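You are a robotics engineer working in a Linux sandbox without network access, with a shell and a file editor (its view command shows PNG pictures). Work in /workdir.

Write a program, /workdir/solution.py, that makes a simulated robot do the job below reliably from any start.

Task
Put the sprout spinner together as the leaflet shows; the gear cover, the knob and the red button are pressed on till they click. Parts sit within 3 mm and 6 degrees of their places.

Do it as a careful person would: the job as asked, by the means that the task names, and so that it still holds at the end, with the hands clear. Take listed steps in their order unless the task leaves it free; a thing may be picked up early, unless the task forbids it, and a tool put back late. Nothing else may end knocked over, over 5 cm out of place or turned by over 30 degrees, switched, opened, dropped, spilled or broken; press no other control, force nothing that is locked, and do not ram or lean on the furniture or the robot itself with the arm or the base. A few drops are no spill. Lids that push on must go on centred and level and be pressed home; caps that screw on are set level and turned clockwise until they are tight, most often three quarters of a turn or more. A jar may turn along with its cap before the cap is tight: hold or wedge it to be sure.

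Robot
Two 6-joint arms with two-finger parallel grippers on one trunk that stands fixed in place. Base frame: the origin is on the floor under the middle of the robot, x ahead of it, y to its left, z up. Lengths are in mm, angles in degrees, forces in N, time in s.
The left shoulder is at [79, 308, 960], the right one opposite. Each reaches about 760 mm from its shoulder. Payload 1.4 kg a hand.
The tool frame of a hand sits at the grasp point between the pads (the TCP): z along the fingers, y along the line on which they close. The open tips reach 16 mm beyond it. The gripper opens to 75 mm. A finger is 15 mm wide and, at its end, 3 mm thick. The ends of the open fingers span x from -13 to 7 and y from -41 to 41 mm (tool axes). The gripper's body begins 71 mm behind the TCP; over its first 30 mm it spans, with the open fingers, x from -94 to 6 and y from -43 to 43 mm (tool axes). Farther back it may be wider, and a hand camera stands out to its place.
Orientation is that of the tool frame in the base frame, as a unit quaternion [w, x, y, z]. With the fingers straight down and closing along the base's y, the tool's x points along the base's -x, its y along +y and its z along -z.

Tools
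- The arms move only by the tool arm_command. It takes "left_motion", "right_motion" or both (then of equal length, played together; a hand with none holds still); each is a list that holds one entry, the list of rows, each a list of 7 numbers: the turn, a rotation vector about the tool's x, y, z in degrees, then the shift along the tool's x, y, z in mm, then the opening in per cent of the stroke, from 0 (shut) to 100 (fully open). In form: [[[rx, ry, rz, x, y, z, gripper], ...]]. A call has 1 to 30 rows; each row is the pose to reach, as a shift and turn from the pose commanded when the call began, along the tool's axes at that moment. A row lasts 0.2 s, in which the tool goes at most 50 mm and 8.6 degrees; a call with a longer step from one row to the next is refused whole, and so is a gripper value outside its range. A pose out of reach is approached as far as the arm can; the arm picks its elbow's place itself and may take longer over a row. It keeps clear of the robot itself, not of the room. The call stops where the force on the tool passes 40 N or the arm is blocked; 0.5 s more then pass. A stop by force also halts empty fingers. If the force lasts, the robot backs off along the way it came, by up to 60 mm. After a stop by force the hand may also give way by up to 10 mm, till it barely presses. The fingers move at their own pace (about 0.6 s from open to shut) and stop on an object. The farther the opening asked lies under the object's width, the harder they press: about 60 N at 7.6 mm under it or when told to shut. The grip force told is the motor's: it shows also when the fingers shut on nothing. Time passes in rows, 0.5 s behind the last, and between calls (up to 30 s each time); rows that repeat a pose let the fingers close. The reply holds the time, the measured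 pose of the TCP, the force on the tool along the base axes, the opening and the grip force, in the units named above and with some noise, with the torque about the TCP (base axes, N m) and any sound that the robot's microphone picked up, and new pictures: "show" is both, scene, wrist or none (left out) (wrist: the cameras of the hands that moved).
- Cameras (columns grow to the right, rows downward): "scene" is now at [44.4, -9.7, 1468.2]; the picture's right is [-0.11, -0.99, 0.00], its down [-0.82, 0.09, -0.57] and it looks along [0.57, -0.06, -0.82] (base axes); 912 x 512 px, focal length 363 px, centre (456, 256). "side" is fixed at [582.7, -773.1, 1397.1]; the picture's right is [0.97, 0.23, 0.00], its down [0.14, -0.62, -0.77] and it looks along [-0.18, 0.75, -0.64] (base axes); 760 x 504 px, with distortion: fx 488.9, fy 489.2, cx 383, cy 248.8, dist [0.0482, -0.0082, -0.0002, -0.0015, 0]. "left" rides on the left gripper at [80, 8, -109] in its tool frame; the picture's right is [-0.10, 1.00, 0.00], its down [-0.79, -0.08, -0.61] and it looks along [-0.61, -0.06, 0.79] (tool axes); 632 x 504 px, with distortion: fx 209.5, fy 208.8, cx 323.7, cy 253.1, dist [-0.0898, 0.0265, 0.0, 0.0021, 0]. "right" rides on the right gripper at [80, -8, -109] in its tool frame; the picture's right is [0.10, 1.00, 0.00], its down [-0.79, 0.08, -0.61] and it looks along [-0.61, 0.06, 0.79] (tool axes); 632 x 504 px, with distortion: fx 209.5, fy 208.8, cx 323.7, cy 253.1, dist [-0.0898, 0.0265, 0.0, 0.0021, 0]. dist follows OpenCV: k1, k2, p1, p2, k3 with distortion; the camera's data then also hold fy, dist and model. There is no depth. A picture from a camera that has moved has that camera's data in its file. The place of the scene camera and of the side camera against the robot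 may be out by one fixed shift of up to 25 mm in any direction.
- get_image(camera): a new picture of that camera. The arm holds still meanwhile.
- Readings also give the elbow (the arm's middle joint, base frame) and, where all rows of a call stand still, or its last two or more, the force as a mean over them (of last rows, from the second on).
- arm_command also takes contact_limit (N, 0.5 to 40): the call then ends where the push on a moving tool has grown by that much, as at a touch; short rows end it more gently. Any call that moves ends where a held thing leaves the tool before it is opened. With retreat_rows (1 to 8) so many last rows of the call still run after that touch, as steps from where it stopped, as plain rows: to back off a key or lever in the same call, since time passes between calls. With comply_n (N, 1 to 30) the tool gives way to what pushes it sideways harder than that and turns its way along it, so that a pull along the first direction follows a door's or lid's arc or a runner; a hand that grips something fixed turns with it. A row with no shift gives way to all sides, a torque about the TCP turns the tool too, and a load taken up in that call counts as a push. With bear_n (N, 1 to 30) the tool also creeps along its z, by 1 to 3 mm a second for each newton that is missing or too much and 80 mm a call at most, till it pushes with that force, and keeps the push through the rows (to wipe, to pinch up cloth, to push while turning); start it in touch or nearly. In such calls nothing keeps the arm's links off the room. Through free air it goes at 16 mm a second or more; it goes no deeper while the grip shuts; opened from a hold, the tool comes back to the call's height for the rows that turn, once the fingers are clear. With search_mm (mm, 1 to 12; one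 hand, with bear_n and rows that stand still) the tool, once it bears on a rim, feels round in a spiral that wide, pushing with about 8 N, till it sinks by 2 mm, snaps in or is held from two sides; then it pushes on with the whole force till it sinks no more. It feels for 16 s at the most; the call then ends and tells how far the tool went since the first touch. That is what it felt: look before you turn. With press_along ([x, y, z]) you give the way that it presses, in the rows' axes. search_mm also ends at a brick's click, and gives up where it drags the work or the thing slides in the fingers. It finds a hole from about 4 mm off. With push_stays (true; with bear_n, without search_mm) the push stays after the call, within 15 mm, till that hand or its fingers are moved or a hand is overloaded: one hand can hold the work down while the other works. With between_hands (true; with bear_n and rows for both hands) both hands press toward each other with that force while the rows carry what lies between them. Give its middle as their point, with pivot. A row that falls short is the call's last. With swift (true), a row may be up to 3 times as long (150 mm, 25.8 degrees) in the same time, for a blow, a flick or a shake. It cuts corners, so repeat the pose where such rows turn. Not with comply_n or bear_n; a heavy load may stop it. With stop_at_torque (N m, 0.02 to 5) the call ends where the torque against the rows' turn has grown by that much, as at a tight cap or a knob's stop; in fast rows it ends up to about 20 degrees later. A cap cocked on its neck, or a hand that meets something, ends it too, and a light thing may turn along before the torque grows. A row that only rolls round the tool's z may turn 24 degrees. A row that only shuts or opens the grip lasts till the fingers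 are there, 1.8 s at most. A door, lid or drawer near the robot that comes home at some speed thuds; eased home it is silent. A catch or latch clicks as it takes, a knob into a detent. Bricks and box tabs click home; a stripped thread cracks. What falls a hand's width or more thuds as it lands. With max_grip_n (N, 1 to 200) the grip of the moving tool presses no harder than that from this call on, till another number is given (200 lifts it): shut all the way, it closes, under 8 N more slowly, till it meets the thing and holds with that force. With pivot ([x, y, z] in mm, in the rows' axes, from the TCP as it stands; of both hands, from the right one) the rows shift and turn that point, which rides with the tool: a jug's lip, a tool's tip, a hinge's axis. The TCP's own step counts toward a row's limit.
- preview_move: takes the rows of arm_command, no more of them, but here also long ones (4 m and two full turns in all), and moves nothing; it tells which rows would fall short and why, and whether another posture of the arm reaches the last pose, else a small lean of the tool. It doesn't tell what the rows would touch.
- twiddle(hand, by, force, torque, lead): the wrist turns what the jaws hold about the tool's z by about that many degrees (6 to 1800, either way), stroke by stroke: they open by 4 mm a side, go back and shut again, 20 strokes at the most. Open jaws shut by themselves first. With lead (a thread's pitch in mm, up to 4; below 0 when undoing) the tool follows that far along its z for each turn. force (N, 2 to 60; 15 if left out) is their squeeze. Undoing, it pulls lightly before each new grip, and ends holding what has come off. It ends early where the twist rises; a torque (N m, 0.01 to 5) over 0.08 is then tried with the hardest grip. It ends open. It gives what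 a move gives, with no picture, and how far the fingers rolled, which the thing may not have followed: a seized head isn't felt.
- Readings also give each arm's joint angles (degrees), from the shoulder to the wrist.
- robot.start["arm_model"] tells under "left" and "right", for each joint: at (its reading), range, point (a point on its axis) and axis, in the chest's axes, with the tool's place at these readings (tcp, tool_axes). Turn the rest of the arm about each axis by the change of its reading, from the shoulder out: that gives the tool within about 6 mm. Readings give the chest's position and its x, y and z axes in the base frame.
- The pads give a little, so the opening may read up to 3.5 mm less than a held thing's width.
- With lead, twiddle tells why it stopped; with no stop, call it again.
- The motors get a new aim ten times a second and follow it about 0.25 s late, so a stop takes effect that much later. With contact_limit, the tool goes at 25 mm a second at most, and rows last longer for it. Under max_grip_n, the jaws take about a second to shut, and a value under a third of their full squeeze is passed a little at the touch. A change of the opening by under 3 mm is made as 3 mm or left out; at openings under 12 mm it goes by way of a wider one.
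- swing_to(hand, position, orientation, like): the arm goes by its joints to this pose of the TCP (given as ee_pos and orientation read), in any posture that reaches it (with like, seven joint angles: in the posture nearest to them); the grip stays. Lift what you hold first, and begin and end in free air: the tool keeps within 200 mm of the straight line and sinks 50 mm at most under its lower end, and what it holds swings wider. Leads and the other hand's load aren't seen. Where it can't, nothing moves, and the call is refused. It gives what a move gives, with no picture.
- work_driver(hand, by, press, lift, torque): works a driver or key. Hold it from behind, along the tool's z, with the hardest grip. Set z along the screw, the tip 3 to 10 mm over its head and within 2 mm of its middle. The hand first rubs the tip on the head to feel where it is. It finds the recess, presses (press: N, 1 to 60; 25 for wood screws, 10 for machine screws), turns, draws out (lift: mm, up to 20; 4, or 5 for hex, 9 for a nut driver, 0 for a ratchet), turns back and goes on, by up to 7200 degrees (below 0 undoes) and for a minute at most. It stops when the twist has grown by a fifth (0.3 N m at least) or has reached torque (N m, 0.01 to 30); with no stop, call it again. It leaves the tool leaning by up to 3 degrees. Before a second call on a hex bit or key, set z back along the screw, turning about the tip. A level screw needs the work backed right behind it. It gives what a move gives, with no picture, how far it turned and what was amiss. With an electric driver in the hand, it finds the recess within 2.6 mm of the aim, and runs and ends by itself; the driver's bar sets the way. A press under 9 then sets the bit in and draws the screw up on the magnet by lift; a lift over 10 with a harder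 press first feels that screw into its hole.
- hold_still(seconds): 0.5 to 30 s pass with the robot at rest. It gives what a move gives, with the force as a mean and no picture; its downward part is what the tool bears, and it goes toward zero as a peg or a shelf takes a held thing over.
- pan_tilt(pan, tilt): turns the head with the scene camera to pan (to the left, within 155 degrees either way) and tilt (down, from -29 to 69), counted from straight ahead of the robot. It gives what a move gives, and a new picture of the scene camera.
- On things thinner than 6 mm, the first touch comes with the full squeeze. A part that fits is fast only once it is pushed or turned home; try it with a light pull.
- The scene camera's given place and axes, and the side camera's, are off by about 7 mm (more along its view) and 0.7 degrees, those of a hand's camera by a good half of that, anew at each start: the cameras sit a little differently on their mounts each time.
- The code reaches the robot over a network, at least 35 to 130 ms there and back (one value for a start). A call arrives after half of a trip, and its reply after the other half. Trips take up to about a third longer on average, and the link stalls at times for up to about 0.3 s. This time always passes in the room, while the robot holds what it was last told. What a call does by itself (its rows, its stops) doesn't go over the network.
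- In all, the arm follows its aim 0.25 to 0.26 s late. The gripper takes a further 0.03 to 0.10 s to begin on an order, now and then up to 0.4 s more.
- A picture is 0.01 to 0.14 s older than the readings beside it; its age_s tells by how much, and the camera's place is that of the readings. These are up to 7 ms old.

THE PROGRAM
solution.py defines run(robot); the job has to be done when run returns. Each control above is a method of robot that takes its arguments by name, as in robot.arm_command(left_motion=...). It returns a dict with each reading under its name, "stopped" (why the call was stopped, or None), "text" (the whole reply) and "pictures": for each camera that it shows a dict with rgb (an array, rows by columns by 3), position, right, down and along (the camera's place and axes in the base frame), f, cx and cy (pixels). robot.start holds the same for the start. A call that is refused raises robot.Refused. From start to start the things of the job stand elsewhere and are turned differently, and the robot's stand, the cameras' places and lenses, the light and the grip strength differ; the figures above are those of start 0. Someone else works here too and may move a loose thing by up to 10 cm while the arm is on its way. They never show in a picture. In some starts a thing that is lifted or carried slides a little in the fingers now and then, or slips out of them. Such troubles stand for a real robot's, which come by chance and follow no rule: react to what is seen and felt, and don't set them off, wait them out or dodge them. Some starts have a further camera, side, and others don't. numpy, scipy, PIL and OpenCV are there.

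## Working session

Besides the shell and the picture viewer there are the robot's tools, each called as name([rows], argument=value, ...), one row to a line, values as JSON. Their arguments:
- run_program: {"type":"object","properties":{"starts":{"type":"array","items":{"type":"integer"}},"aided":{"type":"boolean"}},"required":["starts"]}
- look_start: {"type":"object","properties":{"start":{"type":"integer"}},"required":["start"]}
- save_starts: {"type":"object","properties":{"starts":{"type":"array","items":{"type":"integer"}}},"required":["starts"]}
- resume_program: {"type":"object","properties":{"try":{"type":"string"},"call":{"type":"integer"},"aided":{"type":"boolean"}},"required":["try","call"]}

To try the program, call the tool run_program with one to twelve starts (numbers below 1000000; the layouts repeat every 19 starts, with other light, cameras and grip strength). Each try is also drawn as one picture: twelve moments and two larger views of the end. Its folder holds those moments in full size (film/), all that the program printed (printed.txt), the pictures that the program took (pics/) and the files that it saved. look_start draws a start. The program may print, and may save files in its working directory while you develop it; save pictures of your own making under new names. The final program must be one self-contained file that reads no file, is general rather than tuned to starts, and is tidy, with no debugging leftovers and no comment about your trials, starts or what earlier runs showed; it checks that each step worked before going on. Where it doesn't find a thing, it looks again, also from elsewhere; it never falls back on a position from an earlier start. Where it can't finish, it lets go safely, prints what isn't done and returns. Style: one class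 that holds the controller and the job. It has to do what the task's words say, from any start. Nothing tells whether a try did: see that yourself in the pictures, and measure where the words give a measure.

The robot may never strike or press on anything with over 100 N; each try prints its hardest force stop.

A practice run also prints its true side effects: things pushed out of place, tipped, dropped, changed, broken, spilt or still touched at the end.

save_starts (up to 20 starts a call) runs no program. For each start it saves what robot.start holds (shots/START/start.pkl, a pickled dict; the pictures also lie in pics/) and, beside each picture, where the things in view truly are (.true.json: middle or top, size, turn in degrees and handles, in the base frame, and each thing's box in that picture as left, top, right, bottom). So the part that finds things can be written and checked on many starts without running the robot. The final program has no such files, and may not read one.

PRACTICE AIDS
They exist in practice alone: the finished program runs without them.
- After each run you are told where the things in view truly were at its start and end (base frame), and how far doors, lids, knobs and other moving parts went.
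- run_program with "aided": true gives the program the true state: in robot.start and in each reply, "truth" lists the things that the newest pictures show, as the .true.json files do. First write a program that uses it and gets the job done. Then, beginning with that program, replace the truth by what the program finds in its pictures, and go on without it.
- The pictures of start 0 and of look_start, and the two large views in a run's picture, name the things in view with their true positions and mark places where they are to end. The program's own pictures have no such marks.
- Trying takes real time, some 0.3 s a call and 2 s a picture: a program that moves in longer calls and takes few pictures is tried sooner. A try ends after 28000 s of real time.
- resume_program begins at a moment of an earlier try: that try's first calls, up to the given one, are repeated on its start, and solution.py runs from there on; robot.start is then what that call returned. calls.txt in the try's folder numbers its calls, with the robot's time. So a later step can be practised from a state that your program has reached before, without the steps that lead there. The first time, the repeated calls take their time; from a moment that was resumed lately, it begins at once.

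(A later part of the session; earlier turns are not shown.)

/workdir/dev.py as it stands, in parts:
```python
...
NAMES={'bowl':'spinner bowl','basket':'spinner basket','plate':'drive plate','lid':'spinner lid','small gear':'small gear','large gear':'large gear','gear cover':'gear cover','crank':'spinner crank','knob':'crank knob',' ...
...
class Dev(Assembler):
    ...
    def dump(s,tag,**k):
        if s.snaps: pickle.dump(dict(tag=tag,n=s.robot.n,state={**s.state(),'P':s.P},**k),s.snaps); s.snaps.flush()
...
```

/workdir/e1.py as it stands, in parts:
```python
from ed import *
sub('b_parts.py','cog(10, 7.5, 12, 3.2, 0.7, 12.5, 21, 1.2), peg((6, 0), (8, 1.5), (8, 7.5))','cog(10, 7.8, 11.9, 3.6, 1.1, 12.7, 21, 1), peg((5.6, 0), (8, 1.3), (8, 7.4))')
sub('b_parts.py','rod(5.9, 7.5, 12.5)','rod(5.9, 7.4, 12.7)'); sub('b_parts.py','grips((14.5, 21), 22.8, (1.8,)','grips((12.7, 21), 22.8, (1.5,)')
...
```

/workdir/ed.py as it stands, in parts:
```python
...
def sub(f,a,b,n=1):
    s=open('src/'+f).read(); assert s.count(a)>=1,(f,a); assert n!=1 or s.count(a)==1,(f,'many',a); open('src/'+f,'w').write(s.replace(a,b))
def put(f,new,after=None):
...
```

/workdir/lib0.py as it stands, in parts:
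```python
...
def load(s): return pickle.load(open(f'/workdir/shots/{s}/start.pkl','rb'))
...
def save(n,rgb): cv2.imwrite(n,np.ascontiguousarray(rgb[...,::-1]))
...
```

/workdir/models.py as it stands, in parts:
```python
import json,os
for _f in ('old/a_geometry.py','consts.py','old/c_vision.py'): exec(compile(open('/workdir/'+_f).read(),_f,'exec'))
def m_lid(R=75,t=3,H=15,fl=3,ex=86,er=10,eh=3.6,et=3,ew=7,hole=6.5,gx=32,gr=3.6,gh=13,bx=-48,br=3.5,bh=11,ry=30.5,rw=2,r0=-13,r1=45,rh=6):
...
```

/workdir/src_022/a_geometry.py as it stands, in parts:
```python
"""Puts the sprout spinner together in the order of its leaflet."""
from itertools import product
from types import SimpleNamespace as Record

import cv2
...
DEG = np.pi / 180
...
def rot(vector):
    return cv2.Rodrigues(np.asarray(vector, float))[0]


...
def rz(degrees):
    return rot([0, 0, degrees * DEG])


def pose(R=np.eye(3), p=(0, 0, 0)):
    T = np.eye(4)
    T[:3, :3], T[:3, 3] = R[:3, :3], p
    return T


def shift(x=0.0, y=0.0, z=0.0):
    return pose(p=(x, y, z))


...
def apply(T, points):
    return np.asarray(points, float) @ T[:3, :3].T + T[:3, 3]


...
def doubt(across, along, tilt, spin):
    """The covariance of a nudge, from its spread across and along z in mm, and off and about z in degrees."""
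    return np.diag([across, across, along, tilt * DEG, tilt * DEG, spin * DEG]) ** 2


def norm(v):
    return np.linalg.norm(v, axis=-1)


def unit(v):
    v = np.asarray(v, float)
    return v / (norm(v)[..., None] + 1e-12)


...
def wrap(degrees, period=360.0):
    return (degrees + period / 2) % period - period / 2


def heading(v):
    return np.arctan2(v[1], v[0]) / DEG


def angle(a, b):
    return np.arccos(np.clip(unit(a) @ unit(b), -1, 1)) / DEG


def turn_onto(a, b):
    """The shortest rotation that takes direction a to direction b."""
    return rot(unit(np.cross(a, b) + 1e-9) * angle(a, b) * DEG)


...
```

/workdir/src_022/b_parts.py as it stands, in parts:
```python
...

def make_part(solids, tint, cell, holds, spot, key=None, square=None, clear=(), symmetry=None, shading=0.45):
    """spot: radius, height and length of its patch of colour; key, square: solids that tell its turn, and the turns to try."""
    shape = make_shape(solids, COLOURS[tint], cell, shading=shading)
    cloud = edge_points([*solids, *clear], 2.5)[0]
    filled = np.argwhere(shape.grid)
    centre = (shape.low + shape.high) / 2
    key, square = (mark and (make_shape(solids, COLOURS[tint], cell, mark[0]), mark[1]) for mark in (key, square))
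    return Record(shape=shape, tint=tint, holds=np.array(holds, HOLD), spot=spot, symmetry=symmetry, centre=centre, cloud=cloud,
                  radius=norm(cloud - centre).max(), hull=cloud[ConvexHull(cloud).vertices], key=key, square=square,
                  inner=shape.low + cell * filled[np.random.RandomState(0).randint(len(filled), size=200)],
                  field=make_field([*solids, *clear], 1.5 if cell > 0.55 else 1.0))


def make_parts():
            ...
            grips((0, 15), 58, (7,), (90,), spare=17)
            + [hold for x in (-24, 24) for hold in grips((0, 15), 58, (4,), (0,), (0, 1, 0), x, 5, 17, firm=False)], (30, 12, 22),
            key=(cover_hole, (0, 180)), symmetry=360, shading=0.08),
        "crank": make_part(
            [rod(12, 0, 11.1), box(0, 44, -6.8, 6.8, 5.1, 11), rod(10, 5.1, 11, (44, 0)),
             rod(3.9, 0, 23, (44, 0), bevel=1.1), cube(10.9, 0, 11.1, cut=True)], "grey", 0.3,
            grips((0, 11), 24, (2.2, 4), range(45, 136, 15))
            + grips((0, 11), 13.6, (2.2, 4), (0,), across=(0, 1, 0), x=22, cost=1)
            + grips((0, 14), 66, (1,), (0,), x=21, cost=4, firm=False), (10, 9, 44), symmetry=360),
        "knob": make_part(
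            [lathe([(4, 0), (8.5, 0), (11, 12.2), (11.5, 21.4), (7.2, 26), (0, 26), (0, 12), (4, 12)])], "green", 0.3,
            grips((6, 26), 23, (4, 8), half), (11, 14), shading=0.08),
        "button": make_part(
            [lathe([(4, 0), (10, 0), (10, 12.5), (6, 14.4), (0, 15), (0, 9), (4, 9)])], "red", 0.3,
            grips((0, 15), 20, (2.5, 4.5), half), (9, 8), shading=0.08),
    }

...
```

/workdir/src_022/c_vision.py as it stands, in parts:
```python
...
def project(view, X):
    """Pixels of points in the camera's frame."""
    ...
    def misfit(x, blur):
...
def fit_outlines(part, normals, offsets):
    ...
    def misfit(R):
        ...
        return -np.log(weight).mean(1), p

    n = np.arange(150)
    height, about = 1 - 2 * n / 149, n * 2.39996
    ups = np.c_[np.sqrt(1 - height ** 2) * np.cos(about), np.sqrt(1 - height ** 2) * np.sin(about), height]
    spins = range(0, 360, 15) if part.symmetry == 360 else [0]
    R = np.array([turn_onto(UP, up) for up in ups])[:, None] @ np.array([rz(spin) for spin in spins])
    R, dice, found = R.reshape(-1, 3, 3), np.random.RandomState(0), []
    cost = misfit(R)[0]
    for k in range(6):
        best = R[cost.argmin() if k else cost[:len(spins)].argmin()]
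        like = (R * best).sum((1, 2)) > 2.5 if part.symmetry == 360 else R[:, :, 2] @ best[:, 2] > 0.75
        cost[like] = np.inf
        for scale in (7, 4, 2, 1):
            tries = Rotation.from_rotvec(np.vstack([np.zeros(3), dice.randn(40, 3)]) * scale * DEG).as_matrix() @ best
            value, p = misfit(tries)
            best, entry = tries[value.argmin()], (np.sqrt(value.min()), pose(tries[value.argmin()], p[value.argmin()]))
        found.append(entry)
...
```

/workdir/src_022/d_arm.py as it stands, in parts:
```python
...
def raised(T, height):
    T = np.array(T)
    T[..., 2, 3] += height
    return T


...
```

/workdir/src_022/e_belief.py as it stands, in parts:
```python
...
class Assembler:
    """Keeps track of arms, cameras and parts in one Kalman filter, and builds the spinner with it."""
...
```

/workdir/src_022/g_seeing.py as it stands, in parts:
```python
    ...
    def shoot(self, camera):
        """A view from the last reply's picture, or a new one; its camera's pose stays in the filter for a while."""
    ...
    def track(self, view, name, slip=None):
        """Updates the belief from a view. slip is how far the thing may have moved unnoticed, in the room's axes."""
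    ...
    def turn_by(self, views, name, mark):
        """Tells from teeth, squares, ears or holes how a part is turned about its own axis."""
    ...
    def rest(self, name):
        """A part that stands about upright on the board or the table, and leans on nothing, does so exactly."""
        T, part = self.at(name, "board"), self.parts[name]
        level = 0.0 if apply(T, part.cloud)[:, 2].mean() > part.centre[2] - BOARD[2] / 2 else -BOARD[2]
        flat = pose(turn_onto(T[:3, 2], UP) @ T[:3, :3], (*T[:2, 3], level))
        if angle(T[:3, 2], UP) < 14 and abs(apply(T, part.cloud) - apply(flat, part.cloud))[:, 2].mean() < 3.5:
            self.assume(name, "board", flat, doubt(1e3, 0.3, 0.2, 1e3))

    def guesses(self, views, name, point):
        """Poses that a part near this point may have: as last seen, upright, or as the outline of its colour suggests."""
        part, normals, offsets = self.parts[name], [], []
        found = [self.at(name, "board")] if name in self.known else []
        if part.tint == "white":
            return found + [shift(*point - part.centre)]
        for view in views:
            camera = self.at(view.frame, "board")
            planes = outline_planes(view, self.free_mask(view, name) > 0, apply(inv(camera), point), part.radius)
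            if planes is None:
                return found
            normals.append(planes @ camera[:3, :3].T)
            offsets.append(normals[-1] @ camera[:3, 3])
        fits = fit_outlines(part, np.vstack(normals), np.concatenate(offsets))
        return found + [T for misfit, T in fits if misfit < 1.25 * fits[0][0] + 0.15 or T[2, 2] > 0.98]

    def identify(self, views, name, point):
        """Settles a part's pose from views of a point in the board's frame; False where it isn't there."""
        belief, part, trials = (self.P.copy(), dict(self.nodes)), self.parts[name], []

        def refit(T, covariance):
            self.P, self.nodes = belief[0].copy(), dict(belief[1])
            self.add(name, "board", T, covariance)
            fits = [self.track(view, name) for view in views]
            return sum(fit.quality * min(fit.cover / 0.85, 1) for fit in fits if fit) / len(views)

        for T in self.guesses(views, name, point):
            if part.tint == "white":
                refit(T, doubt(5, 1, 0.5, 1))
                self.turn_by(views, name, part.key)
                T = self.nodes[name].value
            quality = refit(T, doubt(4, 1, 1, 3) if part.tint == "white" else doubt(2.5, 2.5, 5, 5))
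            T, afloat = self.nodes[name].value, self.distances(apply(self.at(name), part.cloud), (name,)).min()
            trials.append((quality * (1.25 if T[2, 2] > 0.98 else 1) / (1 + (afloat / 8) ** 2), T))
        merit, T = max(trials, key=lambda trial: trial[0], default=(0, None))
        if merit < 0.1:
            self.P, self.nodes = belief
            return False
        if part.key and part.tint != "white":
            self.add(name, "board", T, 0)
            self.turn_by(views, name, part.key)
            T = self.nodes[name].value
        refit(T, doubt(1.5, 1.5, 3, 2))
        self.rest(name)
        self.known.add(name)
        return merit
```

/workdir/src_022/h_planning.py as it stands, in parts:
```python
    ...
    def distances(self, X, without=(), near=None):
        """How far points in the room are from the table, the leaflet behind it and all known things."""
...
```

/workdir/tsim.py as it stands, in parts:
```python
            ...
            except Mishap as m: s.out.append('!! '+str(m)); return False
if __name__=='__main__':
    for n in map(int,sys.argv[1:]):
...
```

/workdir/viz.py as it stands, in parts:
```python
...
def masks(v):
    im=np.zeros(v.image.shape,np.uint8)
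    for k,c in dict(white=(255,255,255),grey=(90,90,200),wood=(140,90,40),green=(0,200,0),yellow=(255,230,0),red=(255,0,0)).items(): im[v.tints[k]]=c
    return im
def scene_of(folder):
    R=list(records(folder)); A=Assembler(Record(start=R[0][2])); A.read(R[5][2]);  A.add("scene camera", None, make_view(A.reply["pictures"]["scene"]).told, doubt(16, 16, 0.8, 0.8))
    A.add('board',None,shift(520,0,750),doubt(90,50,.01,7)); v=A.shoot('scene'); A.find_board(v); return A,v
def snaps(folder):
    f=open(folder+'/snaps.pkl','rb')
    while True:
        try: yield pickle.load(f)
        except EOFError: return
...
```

View /workdir/v/a.png

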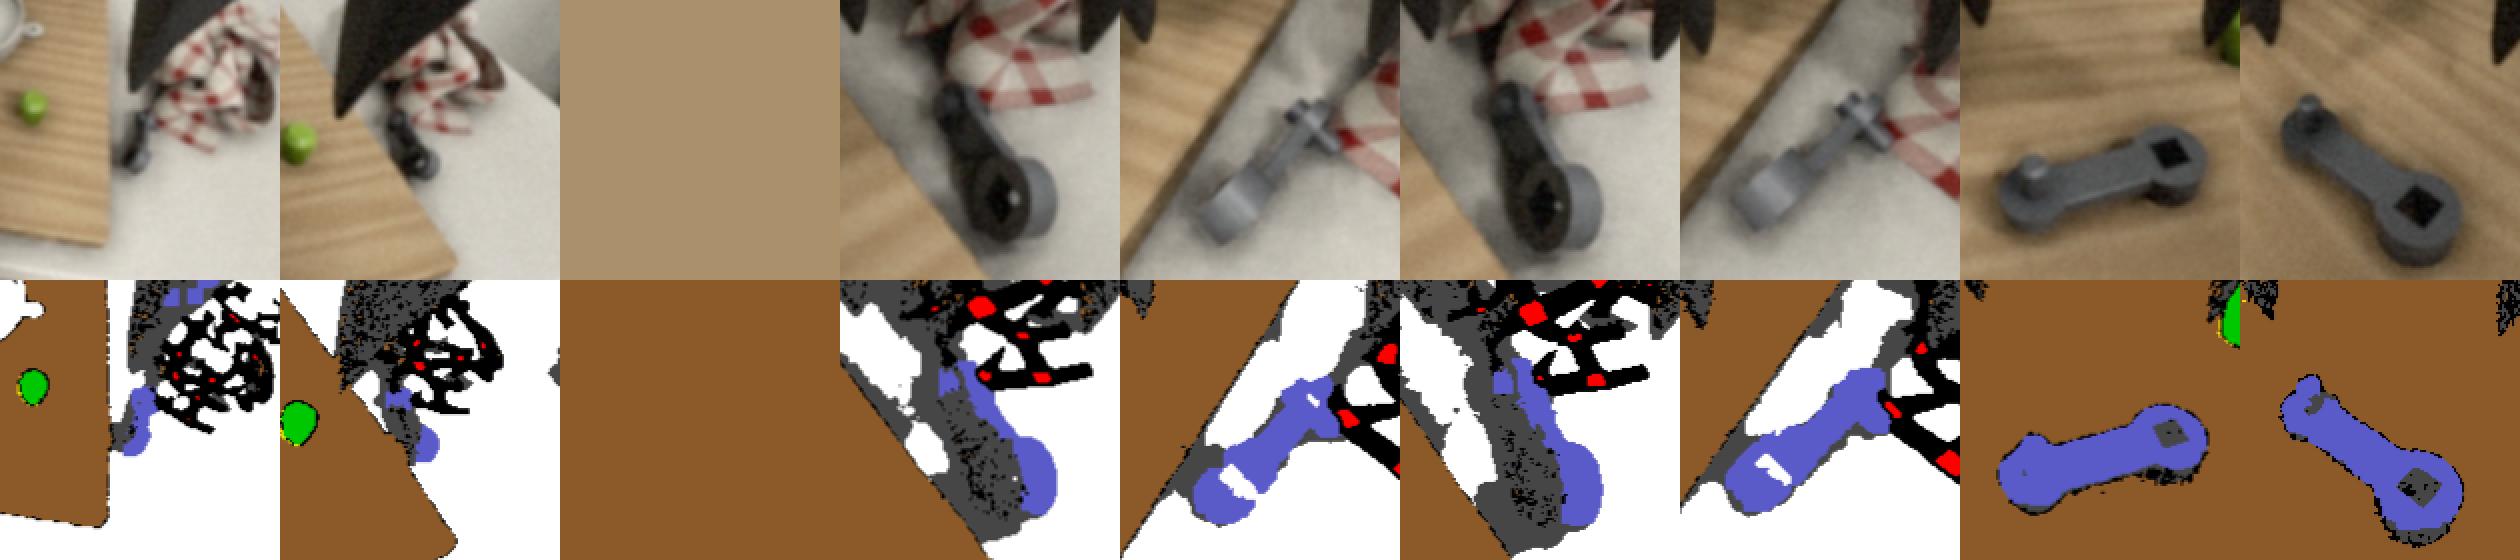

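```bash
cd /workdir && cat > mkid.py <<'E'
"mkid.py RUN..: cache of identify calls with truth -> idents/"
from viz import *
import glob,os
os.makedirs('idents',exist_ok=True)
for run in sys.argv[1:]:
  for folder in sorted(glob.glob(f'runs/{run}_start*')):
    if not os.path.exists(folder+'/snaps.pkl'): continue
    f=open(folder+'/calls.pkl','rb'); R=[]
    while True:
        try: R.append(pickle.load(f))
        except EOFError: break
    if R[0][1].get('n0'): continue
    out=[]
    for sn in snaps(folder):
        if sn['tag']=='view': last=globals().setdefault('V',{}); last[(sn['n'],sn['camera'])]=sn
        if sn['tag']=='identify' and sn['name'] not in ('bowl','basket','lid') and len(sn['views'])==2:
            tr=[t for n,c,fr in sn['views'] for t in R[n][2].get('truth') or [] if t['name']==NAMES[sn['name']]]
            out.append(dict(sn=sn,views=[(V[(n,c)],R[n][2]['pictures'][c]) for n,c,fr in sn['views']],truth=tr[-1] if tr else None))
    start=R[0][2]; start['pictures']={}
    pickle.dump((start,out),open('idents/'+folder.split('/')[1]+'.pkl','wb')); print(folder,len(out),end='; ')
E
python mkid.py 019 021 > a.out & python mkid.py 022 020 > b.out; wait; cat a.out b.out; du -sh idents
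cat > tid.py <<'E'
"tid.py name [all] [k/n]: re-run identify on the cache"
from viz import *
import glob
def cases(names,part=(0,1)):
    for fn in sorted(glob.glob('idents/*.pkl'))[part[0]::part[1]]:
        start,out=pickle.load(open(fn,'rb')); A=Assembler(Record(start=start))
        def restore(sn):
            for k,v in copy.deepcopy(sn['state']).items(): setattr(A,k,v)
        for c in out:
            sn=c['sn']
            if sn['name'] not in names: continue
            vs=[]
            for vsn,p in c['views']:
                restore(vsn); p=dict(p); p['rgb']=cv2.imdecode(p['rgb'],1); A.reply={'pictures':{vsn['camera']:p}}; A.views=[]
                v=A.shoot(vsn['camera']); v.frame=vsn['frame']; vs.append(v)
            restore(sn); yield fn[7:-4],sn,vs,A,c['truth']
def judge(A,name,t):
    T=A.at(name); X=apply(T,A.parts[name].cloud); c=(X.min(0)+X.max(0))/2
    tilt=angle(T[:3,2],UP); dy=wrap(heading(T[:,0])-t['yaw']) if name=='crank' else 0
    return norm(c-t['centre']),tilt,dy
if __name__=='__main__':
    names=sys.argv[1].replace('_',' ').split(','); part=tuple(map(int,sys.argv[2].split('/'))) if len(sys.argv)>2 else (0,1); ms=[]; t0=time.time()
    for tag,sn,vs,A,t in cases(names,part):
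        name=sn['name']; m=A.identify(vs,name,sn['place'])
        near=t and norm(apply(A.at('board'),sn['place'])-t['centre'])<50
        if not m:
            if near: print(tag,sn['n'],name,'MISSED',t['centre'],t['tilt'])
            continue
        if not t: print(tag,sn['n'],name,'FALSE %.2f'%m); continue
        d,tilt,dy=judge(A,name,t); bad=d>22 or abs(tilt-t['tilt'])>12 or abs(dy)>15; ms.append(m)
        if bad or m<0.3 or t['tilt']>45: print(tag,sn['n'],name,'BAD' if bad else 'ok','m %.2f d %.0f tilt %.0f/%d dyaw %.0f'%(m,d,tilt,t['tilt'],dy))
    print(len(ms),'found; merit pct',np.round(np.percentile(ms,[5,25,50]),2),'%.0fs'%(time.time()-t0))
E
python tid.py crank > a.out & python tid.py knob,button,small_gear > b.out; wait; cat a.out b.out
```

```text
runs/019_start13 1; runs/019_start16 12; runs/019_start20 12; runs/019_start22 17; runs/019_start23 12; runs/019_start25 45; runs/019_start28 13; runs/019_start31 11; runs/019_start36 3; runs/019_start37 16; runs/019_start38 17; runs/019_start46 17; runs/021_start24 8; runs/021_start26 8; runs/021_start29 15; runs/021_start30 17; runs/021_start32 18; runs/021_start33 7; runs/021_start34 14; runs/021_start40 11; runs/021_start44 26; runs/021_start55 14; runs/021_start56 9; runs/021_start65 10; runs/022_start57 9; runs/022_start60 10; runs/022_start62 8; runs/022_start63 9; runs/022_start66 8; runs/022_start67 9; runs/022_start68 10; runs/022_start69 1; runs/022_start70 10; runs/022_start72 8; runs/022_start74 34; runs/022_start75 7; 591M	identsTraceback (most recent call last):
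  File "/workdir/tid.py", line 23, in <module>
    for tag,sn,vs,A,t in cases(names,part):
                         ~~~~~^^^^^^^^^^^^
  File "/workdir/tid.py", line 6, in cases
    start,out=pickle.load(open(fn,'rb')); A=Assembler(Record(start=start))
                                            ~~~~~~~~~^^^^^^^^^^^^^^^^^^^^^
  File "all.py", line 843, in __init__
    mount = inv(self.told_pose(side)) @ make_view(robot.start["pictures"][side]).told
                                                  ~~~~~~~~~~~~~~~~~~~~~~~^^^^^^
KeyError: 'left'
Traceback (most recent call last):
  File "/workdir/tid.py", line 23, in <module>
    for tag,sn,vs,A,t in cases(names,part):
                         ~~~~~^^^^^^^^^^^^
  File "/workdir/tid.py", line 6, in cases
    start,out=pickle.load(open(fn,'rb')); A=Assembler(Record(start=start))
                                            ~~~~~~~~~^^^^^^^^^^^^^^^^^^^^^
  File "all.py", line 843, in __init__
    mount = inv(self.told_pose(side)) @ make_view(robot.start["pictures"][side]).told
                                                  ~~~~~~~~~~~~~~~~~~~~~~~^^^^^^
KeyError: 'left'
```

```bash
cd /workdir && sed -i "s|start,out=pickle.load(open(fn,'rb')); A=Assembler(Record(start=start))|start,out=pickle.load(open(fn,'rb')); A=Assembler(Record(start=next(records('runs/'+fn[7:-4]))[2]))|" tid.py; python tid.py crank > a.out & python tid.py knob,button > b.out; wait; cat a.out b.out; df -h /workdir | tail -1
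```

```text
019_start20 304 crank BAD m 0.29 d 9 tilt 1/13 dyaw -175
019_start20 318 crank BAD m 0.26 d 11 tilt 117/20 dyaw -5
021_start55 310 crank BAD m 0.25 d 4 tilt 0/119 dyaw -180
021_start55 323 crank BAD m 0.20 d 5 tilt 15/119 dyaw -180
021_start55 337 crank BAD m 0.20 d 4 tilt 19/119 dyaw -179
021_start55 352 crank ok m 0.41 d 3 tilt 90/90 dyaw -1
022_start57 283 crank BAD m 0.33 d 4 tilt 0/0 dyaw 174
022_start74 342 crank BAD m 0.21 d 11 tilt 6/119 dyaw 179
022_start74 357 crank ok m 0.38 d 5 tilt 119/119 dyaw -1
022_start74 378 crank BAD m 0.23 d 6 tilt 153/0 dyaw 3
37 found; merit pct [0.21 0.41 0.85] 39s
021_start56 343 knob ok m 0.81 d 13 tilt 81/79 dyaw 0
022_start75 318 knob ok m 0.87 d 12 tilt 80/79 dyaw 0
66 found; merit pct [0.83 0.98 1.02] 38s
/dev/vda        252G   13G   69G  16% /
```

```bash
cd /workdir && cat ed.py | head -20; sed -n '42,98p' src/b_parts.py | grep -n "symmetry"; python - <<'E'
from ed import *
sub('c_vision.py','''    cost = misfit(R)[0]
    for k in range(6):''','''    for up in part.lies:
        lying = np.array([rz(spin) @ turn_onto(unit(np.array(up)), UP) for spin in range(0, 360, 4)])
        cost, p = misfit(lying)
        back = np.where((lying * lying[cost.argmin()]).sum((1, 2)) < 0, cost, np.inf)
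        found += [(0.0, pose(lying[k], p[k])) for k in (cost.argmin(), back.argmin())]
    cost = misfit(R)[0]
    for k in range(6):''')
sub('b_parts.py','symmetry=None, shading=0.45):','symmetry=None, shading=0.45, lies=()):')
sub('b_parts.py','key=key, square=square,','key=key, square=square, lies=lies,')
sub('b_parts.py','(10, 9, 44), symmetry=360),','''(10, 9, 44), symmetry=360,
            lies=[(0, 0, 1), *product([0], (-1, 1), (0, -0.55))]),''')
sub('g_seeing.py','''        return found + [T for misfit, T in fits if misfit < 1.25 * fits[0][0] + 0.15 or T[2, 2] > 0.98]''','''        least = min(misfit for misfit, _ in fits if misfit)
        return found + [T for misfit, T in fits if misfit < 1.25 * least + 0.15 or T[2, 2] > 0.98]''')
E
python tid.py crank 0/2 > a.out & python tid.py crank 1/2 > b.out; wait; cat a.out b.out
```

```text
import re,textwrap
def sub(f,a,b,n=1):
    s=open('src/'+f).read(); assert s.count(a)>=1,(f,a); assert n!=1 or s.count(a)==1,(f,'many',a); open('src/'+f,'w').write(s.replace(a,b))
def put(f,new,after=None):
    "replace def by name (or add after def `after`)"
    s=open('src/'+f).read(); new=new.strip('\n')+'\n'; m=re.match(r'( *)def (\w+)\(',new); ind,name=m.groups()
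    def span(name):
        m=re.search(r'^%sdef %s\(.*\n(?:(?:%s .*)?\n)*'%(ind,name,ind),s,re.M); assert m,(f,name)
        return m.start(),m.start()+len(m.group().rstrip('\n'))+1
    if after: a,b=span(after); s=s[:b]+('\n' if ind else '\n\n')+new+s[b:]
    else: a,b=span(name); s=s[:a]+new+s[b:]
    open('src/'+f,'w').write(s)
def drop(f,name,ind='    '):
    s=open('src/'+f).read(); m=re.search(r'^%sdef %s\(.*\n(?:(?:%s .*)?\n)*'%(ind,name,ind),s,re.M); assert m,(f,name)
    open('src/'+f,'w').write(s[:m.start()]+s[m.end():])
17:            key=(lugs, range(-90, 90, 4)), clear=[lathe([(61, 3), (64, 0), (75, 76), (72, 76)])], symmetry=180),
25:            square=([socket], range(-45, 45, 3)), symmetry=90),
29:            key=(ears + posts, range(-180, 180, 4)), symmetry=360),
33:            key=(small_teeth, range(-18, 18, 4)), square=([small_shaft], SMALL_PITCH * np.arange(-2, 3)), symmetry=180),
37:            key=(large_teeth, range(-8, 8, 2)), square=([large_shaft], LARGE_PITCH * np.arange(-5, 6)), symmetry=180),
43:            key=(cover_hole, (0, 180)), symmetry=360, shading=0.08),
49:            + grips((0, 14), 66, (1,), (0,), x=21, cost=4, firm=False), (10, 9, 44), symmetry=360),
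019_start20 318 crank BAD m 0.26 d 9 tilt 117/20 dyaw -7
022_start74 342 crank ok m 0.39 d 7 tilt 119/119 dyaw -1
022_start74 357 crank ok m 0.38 d 5 tilt 119/119 dyaw -1
20 found; merit pct [0.38 0.81 0.85] 39s
021_start55 310 crank ok m 0.46 d 5 tilt 118/119 dyaw -0
021_start55 323 crank BAD m 0.21 d 8 tilt 0/119 dyaw 172
021_start55 337 crank BAD m 0.20 d 4 tilt 19/119 dyaw -179
021_start55 352 crank ok m 0.41 d 3 tilt 90/90 dyaw -1
17 found; merit pct [0.21 0.73 0.86] 32s
```

```bash
cd /workdir && cat > t51.py <<'E'
from tid import *
want={('019_start20',318),('021_start55',323),('021_start55',337)}; ims=[]
import glob as G; og=G.glob; G.glob=lambda p:[f for f in og(p) if any(w[0] in f for w in want)]
for tag,sn,vs,A,t in cases(['crank']):
    if (tag,sn['n']) not in want: continue
    A.identify(vs,'crank',sn['place']); print(tag,t)
    for v in vs:
        c=apply(A.at('board',v.frame),sn['place']); u=project(v,c); R=70
        a=near(A,v,'crank',280,m=2)
        m=masks(v); m[v.tints['shade']]=(70,70,70)
        b=cv2.getRectSubPix(m,(2*R,2*R),tuple(map(float,u)))
        ims.append(np.vstack([a,cv2.resize(b,None,fx=2,fy=2,interpolation=cv2.INTER_NEAREST)[::-1,::-1]]))
save('v/a.png',np.hstack(ims))
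E
python t51.py | cut -c1-200
```

```text
019_start20 {'name': 'spinner crank', 'centre': [530.0, -423.0, 765.0], 'size': [66.0, 24.0, 23.0], 'yaw': -55.0, 'tilt': 20, 'foot_top_z': [742.0, 787.0]}
021_start55 {'name': 'spinner crank', 'centre': [515.0, -409.0, 749.0], 'size': [66.0, 24.0, 23.0], 'yaw': -14.0, 'tilt': 119, 'foot_top_z': [732.0, 767.0]}
021_start55 {'name': 'spinner crank', 'centre': [514.0, -409.0, 749.0], 'size': [66.0, 24.0, 23.0], 'yaw': -12.0, 'tilt': 119, 'foot_top_z': [732.0, 767.0]}
```

View /workdir/v/a.png

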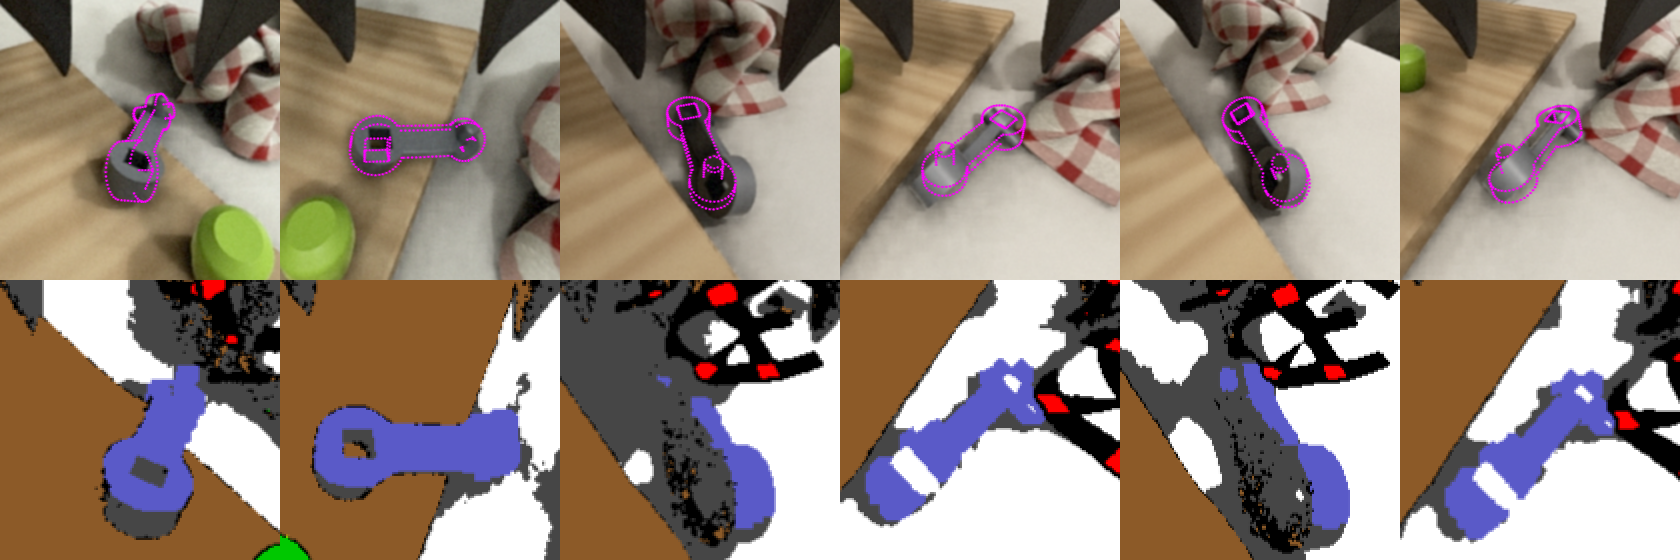

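```bash
cd /workdir && cp src_022/c_vision.py src/c_vision.py && cp src_022/b_parts.py src/b_parts.py && cp src_022/g_seeing.py src/g_seeing.py && python - <<'E'
from ed import *
put('g_seeing.py','''
    def identify(self, views, name, point):
        """Settles a part's pose from views of a point in the board's frame; False where it isn't there."""
        belief, part = (self.P.copy(), dict(self.nodes)), self.parts[name]

        def refit(T, covariance):
            self.P, self.nodes = belief[0].copy(), dict(belief[1])
            self.add(name, "board", T, covariance)
            fits = [self.track(view, name) for view in views]
            return sum(fit.quality * min(fit.cover / 0.85, 1) for fit in fits if fit) / len(views)

        def trial(T):
            if part.tint == "white":
                refit(T, doubt(5, 1, 0.5, 1))
                self.turn_by(views, name, part.key)
                T = self.nodes[name].value
            quality = refit(T, doubt(4, 1, 1, 3) if part.tint == "white" else doubt(2.5, 2.5, 5, 5))
            T, afloat = self.nodes[name].value, self.distances(apply(self.at(name), part.cloud), (name,)).min()
            return quality * (1.25 if T[2, 2] > 0.98 else 1) / (1 + (afloat / 8) ** 2), T

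        merit, T = max(map(trial, self.guesses(views, name, point)), key=lambda entry: entry[0], default=(0, None))
        for roll in (0, 15, -15) if name == "crank" and merit else ():
            if merit < 0.6:
                alike = [T @ pose(rot([(roll + turn) * DEG, 0, 0]) @ rz(end), part.centre) @ shift(*-part.centre)
                         for turn in range(0, 360, 45) for end in (0, 180)]
                merit, T = max((merit, T), *map(trial, alike), key=lambda entry: entry[0])
        if merit < 0.1:
            self.P, self.nodes = belief
            return False
        if part.key and part.tint != "white":
            self.add(name, "board", T, 0)
            self.turn_by(views, name, part.key)
            T = self.nodes[name].value
        refit(T, doubt(1.5, 1.5, 3, 2))
        self.rest(name)
        self.known.add(name)
        return merit
''')
E
python tid.py crank 0/2 > a.out & python tid.py crank 1/2 > b.out; wait; cat a.out b.out; grep -n "^VIEWS" src/*.py
```

```text
022_start74 342 crank BAD m 0.28 d 6 tilt 60/119 dyaw 1
022_start74 357 crank ok m 0.39 d 5 tilt 119/119 dyaw -1
20 found; merit pct [0.38 0.78 0.85] 37s
021_start55 310 crank ok m 0.45 d 5 tilt 118/119 dyaw -0
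021_start55 323 crank BAD m 0.30 d 6 tilt 60/119 dyaw 1
021_start55 337 crank BAD m 0.29 d 5 tilt 62/119 dyaw 1
021_start55 352 crank ok m 0.41 d 3 tilt 90/90 dyaw -1
17 found; merit pct [0.3  0.73 0.86] 32s
src/e_belief.py:9:VIEWS = ("last view", "older view", "oldest view")
```

```bash
cd /workdir && cat > t52.py <<'E'
from tid import *
want={('022_start74',342),('021_start55',323),('021_start55',337)}; ims=[]
import glob as G; og=G.glob; G.glob=lambda p:[f for f in og(p) if any(w[0] in f for w in want)]
for tag,sn,vs,A,t in cases(['crank']):
    if (tag,sn['n']) not in want: continue
    bel=(A.P.copy(),dict(A.nodes)); A.identify(vs,'crank',sn['place']); T=A.at('crank','board'); part=A.parts['crank']
    print(tag,sn['n'],ps(T),np.round(apply(T,part.centre),1))
    for turn in range(0,360,20):
        out=[]
        for cov in (doubt(2.5,2.5,5,5),doubt(4,4,8,8)):
            A.P,A.nodes=bel[0].copy(),dict(bel[1]); A.add('crank','board',T@pose(rot([turn*DEG,0,0]),part.centre)@shift(*-part.centre),cov)
            fits=[A.track(v,'crank') for v in vs]; U=A.at('crank','board')
            out.append(' '.join('%.2f/%.2f'%(f.quality,f.cover) if f else '    -    ' for f in fits)+' t%3.0f %s'%(angle(U[:3,2],UP),np.round(apply(U,part.centre))))
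        if 20<=turn<=100 or turn>=260: print('  ',turn,' | '.join(out))
E
python t52.py
```

```text
021_start55 323 (-78.4 -423.4 -6.7 y-12.5 t59.7) [ -55.6 -418.3   -1.6]
   20 0.23/0.81     -     t 41 [ -57. -418.   -1.] | 0.42/0.84 0.22/0.75 t 59 [ -55. -418.   -2.]
   40 0.22/0.82     -     t 23 [ -57. -419.    1.] | 0.19/0.81     -     t 18 [ -55. -421.   -2.]
   60 0.18/0.81 0.11/0.80 t  4 [ -54. -422.   -4.] | 0.22/0.90 0.11/0.71 t 10 [ -55. -424.   -4.]
   80 0.26/0.87     -     t 22 [ -59. -422.    0.] | 0.27/0.86 0.12/0.77 t 27 [ -57. -424.   -2.]
   100 0.21/0.80     -     t 40 [ -56. -423.   -0.] | 0.27/0.77 0.12/0.68 t 34 [ -56. -424.   -4.]
   260 0.26/0.90     -     t154 [ -58. -418.   -4.] | 0.24/0.88     -     t155 [ -59. -418.   -4.]
   280 0.21/0.93     -     t141 [ -55. -419.   -3.] | 0.26/0.89 0.12/0.69 t152 [ -57. -420.   -7.]
   300 0.22/0.80     -     t127 [ -55. -417.   -4.] | 0.25/0.81     -     t128 [ -55. -417.   -4.]
   320 0.17/0.84     -     t 94 [ -56. -423.   -0.] | 0.20/0.83 0.21/0.66 t 97 [ -53. -427.   -6.]
   340 0.30/0.90     -     t 75 [ -56. -419.   -4.] | 0.39/0.85 0.13/0.83 t 64 [ -55. -419.   -5.]
021_start55 337 (-79.2 -424.6 -7.0 y-11.1 t61.6) [ -56.4 -418.8   -2.6]
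   20 0.29/0.85 0.15/0.85 t 44 [ -56. -420.   -3.] | 0.30/0.84 0.13/0.85 t 43 [ -57. -420.   -3.]
   40 0.22/0.83     -     t 22 [ -57. -420.   -0.] | 0.24/0.83 0.14/0.81 t 20 [ -55. -421.   -1.]
   60 0.23/0.88     -     t  7 [ -57. -422.   -1.] | 0.23/0.91     -     t 10 [ -57. -421.   -0.]
   80 0.24/0.86     -     t 23 [ -58. -423.   -1.] | 0.27/0.85     -     t 19 [ -58. -423.   -3.]
   100 0.22/0.79     -     t 43 [ -56. -422.   -1.] | 0.28/0.78 0.12/0.80 t 36 [ -56. -424.   -6.]
   260 0.31/0.87     -     t159 [ -60. -418.   -4.] | 0.31/0.87     -     t159 [ -60. -418.   -4.]
   280 0.25/0.92     -     t146 [ -56. -419.   -3.] | 0.24/0.92     -     t148 [ -56. -420.   -4.]
   300 0.15/0.91     -     t124 [ -55. -418.   -4.] | 0.21/0.93     -     t129 [ -49. -419.   -4.]
   320 0.19/0.91 0.14/0.82 t101 [ -59. -424.   -4.] | 0.19/0.87 0.12/0.74 t 94 [ -57. -426.   -5.]
   340 0.26/0.93 0.12/0.81 t 74 [ -57. -419.   -4.] | 0.39/0.92 0.15/0.85 t 66 [ -56. -419.   -5.]
022_start74 342 (-79.2 -427.2 -5.2 y-9.9 t60.2) [ -56.5 -421.    -0.6]
   20 0.29/0.89     -     t 43 [ -57. -420.    2.] | 0.44/0.90 0.15/0.84 t 60 [ -56. -421.   -1.]
   40 0.20/0.93     -     t 21 [ -57. -423.    1.] | 0.23/0.93     -     t 19 [ -57. -423.    0.]
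   60 0.28/0.94     -     t  7 [ -57. -425.    1.] | 0.28/0.93     -     t  8 [ -57. -425.    1.]
   80 0.27/0.90     -     t 19 [ -59. -424.    2.] | 0.30/0.92 0.15/0.85 t 24 [ -53. -429.   -4.]
   100 0.27/0.89     -     t 41 [ -56. -424.    1.] | 0.26/0.87 0.15/0.77 t 34 [ -57. -426.   -1.]
   260 0.29/0.93     -     t160 [ -59. -421.   -2.] | 0.33/0.93 0.11/0.85 t170 [ -60. -425.   -5.]
   280 0.23/0.96     -     t146 [ -58. -421.   -1.] | 0.26/0.94     -     t152 [ -58. -421.   -1.]
   300 0.25/0.88     -     t115 [ -55. -423.   -0.] | 0.23/0.89     -     t130 [ -56. -419.   -3.]
   320 0.20/0.91 0.18/0.72 t100 [ -58. -427.   -3.] | 0.23/0.91 0.17/0.72 t105 [ -59. -428.   -5.]
   340 0.33/0.96     -     t 73 [ -57. -422.   -2.] | 0.44/0.90 0.18/0.81 t 63 [ -56. -421.   -0.]
```

```bash
cd /workdir && python - <<'E'
from ed import *
sub('g_seeing.py','''        def trial(T):
            if part.tint == "white":
                refit(T, doubt(5, 1, 0.5, 1))
                self.turn_by(views, name, part.key)
                T = self.nodes[name].value
            quality = refit(T, doubt(4, 1, 1, 3) if part.tint == "white" else doubt(2.5, 2.5, 5, 5))
''','''        def trial(T, covariance=doubt(2.5, 2.5, 5, 5)):
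            if part.tint == "white":
                refit(T, doubt(5, 1, 0.5, 1))
                self.turn_by(views, name, part.key)
                T, covariance = self.nodes[name].value, doubt(4, 1, 1, 3)
            quality = refit(T, covariance)
''')
sub('g_seeing.py','''        merit, T = max(map(trial, self.guesses(views, name, point)), key=lambda entry: entry[0], default=(0, None))
        for roll in (0, 15, -15) if name == "crank" and merit else ():
            if merit < 0.6:
                alike = [T @ pose(rot([(roll + turn) * DEG, 0, 0]) @ rz(end), part.centre) @ shift(*-part.centre)
                         for turn in range(0, 360, 45) for end in (0, 180)]
                merit, T = max((merit, T), *map(trial, alike), key=lambda entry: entry[0])
''','''        merit, T = max(map(trial, self.guesses(views, name, point)), key=itemgetter(0), default=(0, None))
        for _ in range(2):
            if name == "crank" and 0 < merit < 0.6:
                merit, T = max((merit, T), *(trial(*guess) for guess in self.rolled(name, T)), key=itemgetter(0))
''')
put('g_seeing.py','''
    def rolled(self, name, T):
        """Poses, each with its doubt, that look like T for a long part: rolled and end for end, or so lying flat."""
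        part = self.parts[name]
        middle = apply(T, part.centre)
        for roll, end in product(range(0, 360, 45), (0, 180)):
            yield pose(T[:3, :3] @ rot([roll * DEG, 0, 0]) @ rz(end), middle) @ shift(*-part.centre), doubt(2.5, 2.5, 5, 5)
        for roll, end in product((0, -90, 90, -119, 119), (0, 180)):
            flat = pose(rz(heading(T[:, 0]) + end) @ rot([roll * DEG, 0, 0]), middle) @ shift(*-part.centre)
            level = -BOARD[2] * (abs(middle[:2]) > BOARD[:2]).any()
            yield raised(flat, level - apply(flat, part.hull)[:, 2].min()), doubt(5, 1, 2.5, 6)
''',after='guesses')
sub('a_geometry.py','from itertools import product\n','from itertools import product\nfrom operator import itemgetter\n')
E
head -24 src/a_geometry.py | tail -14; python tid.py crank 0/2 > a.out & python tid.py crank 1/2 > b.out; wait; cat a.out b.out
```

```text
from scipy.spatial.transform import Rotation
from scipy.special import expit

cv2.setNumThreads(1)

# ---------------------------------------------------------------- poses (4 x 4, mm)

UP = np.array([0.0, 0.0, 1.0])
DEG = np.pi / 180
FAR = 28.0


def rot(vector):
    return cv2.Rodrigues(np.asarray(vector, float))[0]
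022_start74 342 crank BAD m 0.29 d 6 tilt 61/119 dyaw 1
022_start74 357 crank ok m 0.39 d 5 tilt 119/119 dyaw -1
20 found; merit pct [0.38 0.81 0.85] 42s
021_start55 310 crank ok m 0.46 d 6 tilt 118/119 dyaw -0
021_start55 323 crank BAD m 0.30 d 6 tilt 60/119 dyaw 1
021_start55 337 crank BAD m 0.32 d 6 tilt 61/119 dyaw 1
021_start55 352 crank ok m 0.42 d 3 tilt 90/90 dyaw -1
17 found; merit pct [0.32 0.73 0.86] 34s
```

```bash
cd /workdir && cat > t52.py <<'E'
from tid import *
want={('022_start74',342),('022_start74',357),('021_start55',323)}; ims=[]
import glob as G; og=G.glob; G.glob=lambda p:[f for f in og(p) if any(w[0] in f for w in want)]
for tag,sn,vs,A,t in cases(['crank']):
    if (tag,sn['n']) not in want: continue
    bel=(A.P.copy(),dict(A.nodes)); A.identify(vs,'crank',sn['place']); T=A.at('crank','board'); part=A.parts['crank']
    print(tag,sn['n'],ps(T),np.round(apply(T,part.centre),1), 'low',apply(T,part.hull)[:,2].min().round(1))
    for G0,cov in list(A.rolled('crank',T))[16::2]:
            A.P,A.nodes=bel[0].copy(),dict(bel[1]); A.add('crank','board',G0,cov)
            fits=[A.track(v,'crank') for v in vs]; U=A.at('crank','board')
            print('  ',np.round(apply(G0,part.centre)),' '.join('%.2f/%.2f'%(f.quality,f.cover) if f else '    -    ' for f in fits)+' t%3.0f %s'%(angle(U[:3,2],UP),np.round(apply(U,part.centre))))
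E
python t52.py
```

```text
021_start55 323 (-78.4 -423.3 -6.7 y-12.5 t59.7) [ -55.5 -418.2   -1.7] low -17.1
   [ -56. -418.   -4.] 0.19/0.80 0.13/0.84 t  1 [ -54. -423.   -5.]
   [ -56. -418.   -4.] 0.19/0.86     -     t 89 [ -56. -424.   -3.]
   [ -56. -418.   -4.] 0.23/0.81 0.15/0.85 t 90 [ -56. -428.   -6.]
   [ -56. -418.   -6.] 0.16/0.74     -     t120 [ -53. -416.   -5.]
   [ -56. -418.   -6.] 0.38/0.79 0.15/0.77 t118 [ -56. -425.   -7.]
022_start74 342 (-79.0 -427.3 -5.4 y-9.7 t61.4) [ -56.4 -420.8   -0.8] low -15.9
   [ -56. -421.   -4.] 0.25/0.95     -     t  0 [ -55. -428.   -4.]
   [ -56. -421.   -4.] 0.19/0.91 0.16/0.74 t 90 [ -58. -428.   -4.]
   [ -56. -421.   -4.] 0.27/0.88 0.13/0.87 t 91 [ -57. -430.   -5.]
   [ -56. -421.   -6.] 0.25/0.85     -     t119 [ -50. -420.   -6.]
   [ -56. -421.   -6.] 0.41/0.86 0.15/0.84 t118 [ -57. -428.   -6.]
022_start74 357 (-74.5 -418.2 -0.2 y-15.2 t119.1) [ -57.1 -433.3   -6.8] low -16.2
   [ -57. -433.   -4.] 0.22/0.94     -     t  2 [ -53. -431.   -4.]
   [ -57. -433.   -4.] 0.21/0.90 0.17/0.81 t 89 [ -57. -430.   -4.]
   [ -57. -433.   -4.] 0.21/0.87     -     t 91 [ -51. -433.   -4.]
   [ -57. -433.   -6.] 0.22/0.87     -     t120 [ -49. -424.   -5.]
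   [ -57. -433.   -6.] 0.53/0.96 0.25/0.94 t119 [ -57. -433.   -7.]
```

```bash
cd /workdir && python - <<'E'
from ed import *
sub('g_seeing.py','''            return quality * (1.25 if T[2, 2] > 0.98 else 1) / (1 + (afloat / 8) ** 2), T
''','''            steady = any(abs(angle(T[:3, 2], UP) - lie) < 11 for lie in part.lies)
            return quality * (1.25 if steady else 1) / (1 + (afloat / 8) ** 2), T
''')
sub('g_seeing.py','''        for roll, end in product((0, -90, 90, -119, 119), (0, 180)):
''','''        for roll, end in product({sign * lie for sign in (-1, 1) for lie in part.lies}, (0, 180)):
''')
sub('g_seeing.py','''            if name == "crank" and 0 < merit < 0.6:''','''            if len(part.lies) > 1 and 0 < merit < 0.7:''')
sub('b_parts.py','symmetry=None, shading=0.45):','symmetry=None, shading=0.45, lies=(0,)):')
sub('b_parts.py','''    """spot: radius, height and length of its patch of colour; key, square: solids that tell its turn, and the turns to try."""''','''    """spot: radius, height and length of its patch of colour; key, square: solids that tell its turn, and the turns to try;
    lies: the tilts at which it rests."""''')
sub('b_parts.py','key=key, square=square,','key=key, square=square, lies=lies,')
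sub('b_parts.py','(10, 9, 44), symmetry=360),','''(10, 9, 44), symmetry=360, lies=(0, 90, 119)),''')
E
python tid.py crank 0/2 > a.out & python tid.py crank 1/2 > b.out; wait; cat a.out b.out;  python tid.py small_gear,large_gear > a.out & python tid.py plate,gear_cover > b.out; wait; cat a.out b.out
```

```text
022_start74 342 crank ok m 0.35 d 5 tilt 116/119 dyaw -9
022_start74 357 crank ok m 0.48 d 5 tilt 119/119 dyaw -1
20 found; merit pct [0.48 0.81 0.85] 41s
021_start55 310 crank ok m 0.58 d 6 tilt 118/119 dyaw -0
021_start55 323 crank ok m 0.30 d 5 tilt 117/119 dyaw -9
021_start55 337 crank ok m 0.31 d 4 tilt 119/119 dyaw 6
021_start55 352 crank ok m 0.52 d 3 tilt 90/90 dyaw -1
17 found; merit pct [0.31 0.73 0.86] 33s
019_start25 209 small gear BAD m 0.11 d 9 tilt 32/0 dyaw 0
019_start25 233 small gear ok m 0.17 d 6 tilt 3/0 dyaw 0
019_start25 311 small gear ok m 0.11 d 9 tilt 6/0 dyaw 0
019_start25 337 small gear ok m 0.16 d 6 tilt 7/0 dyaw 0
021_start40 155 small gear ok m 0.30 d 6 tilt 0/0 dyaw 0
022_start60 201 large gear BAD m 0.12 d 16 tilt 14/0 dyaw 0
112 found; merit pct [0.3  0.45 0.52] 110s
019_start38 327 gear cover BAD m 0.32 d 39 tilt 0/0 dyaw 0
019_start38 330 gear cover BAD m 0.32 d 24 tilt 0/0 dyaw 0
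019_start38 333 gear cover BAD m 0.16 d 35 tilt 165/0 dyaw 0
019_start38 390 gear cover BAD m 0.14 d 14 tilt 17/0 dyaw 0
184 found; merit pct [0.56 0.71 0.78] 133s
```

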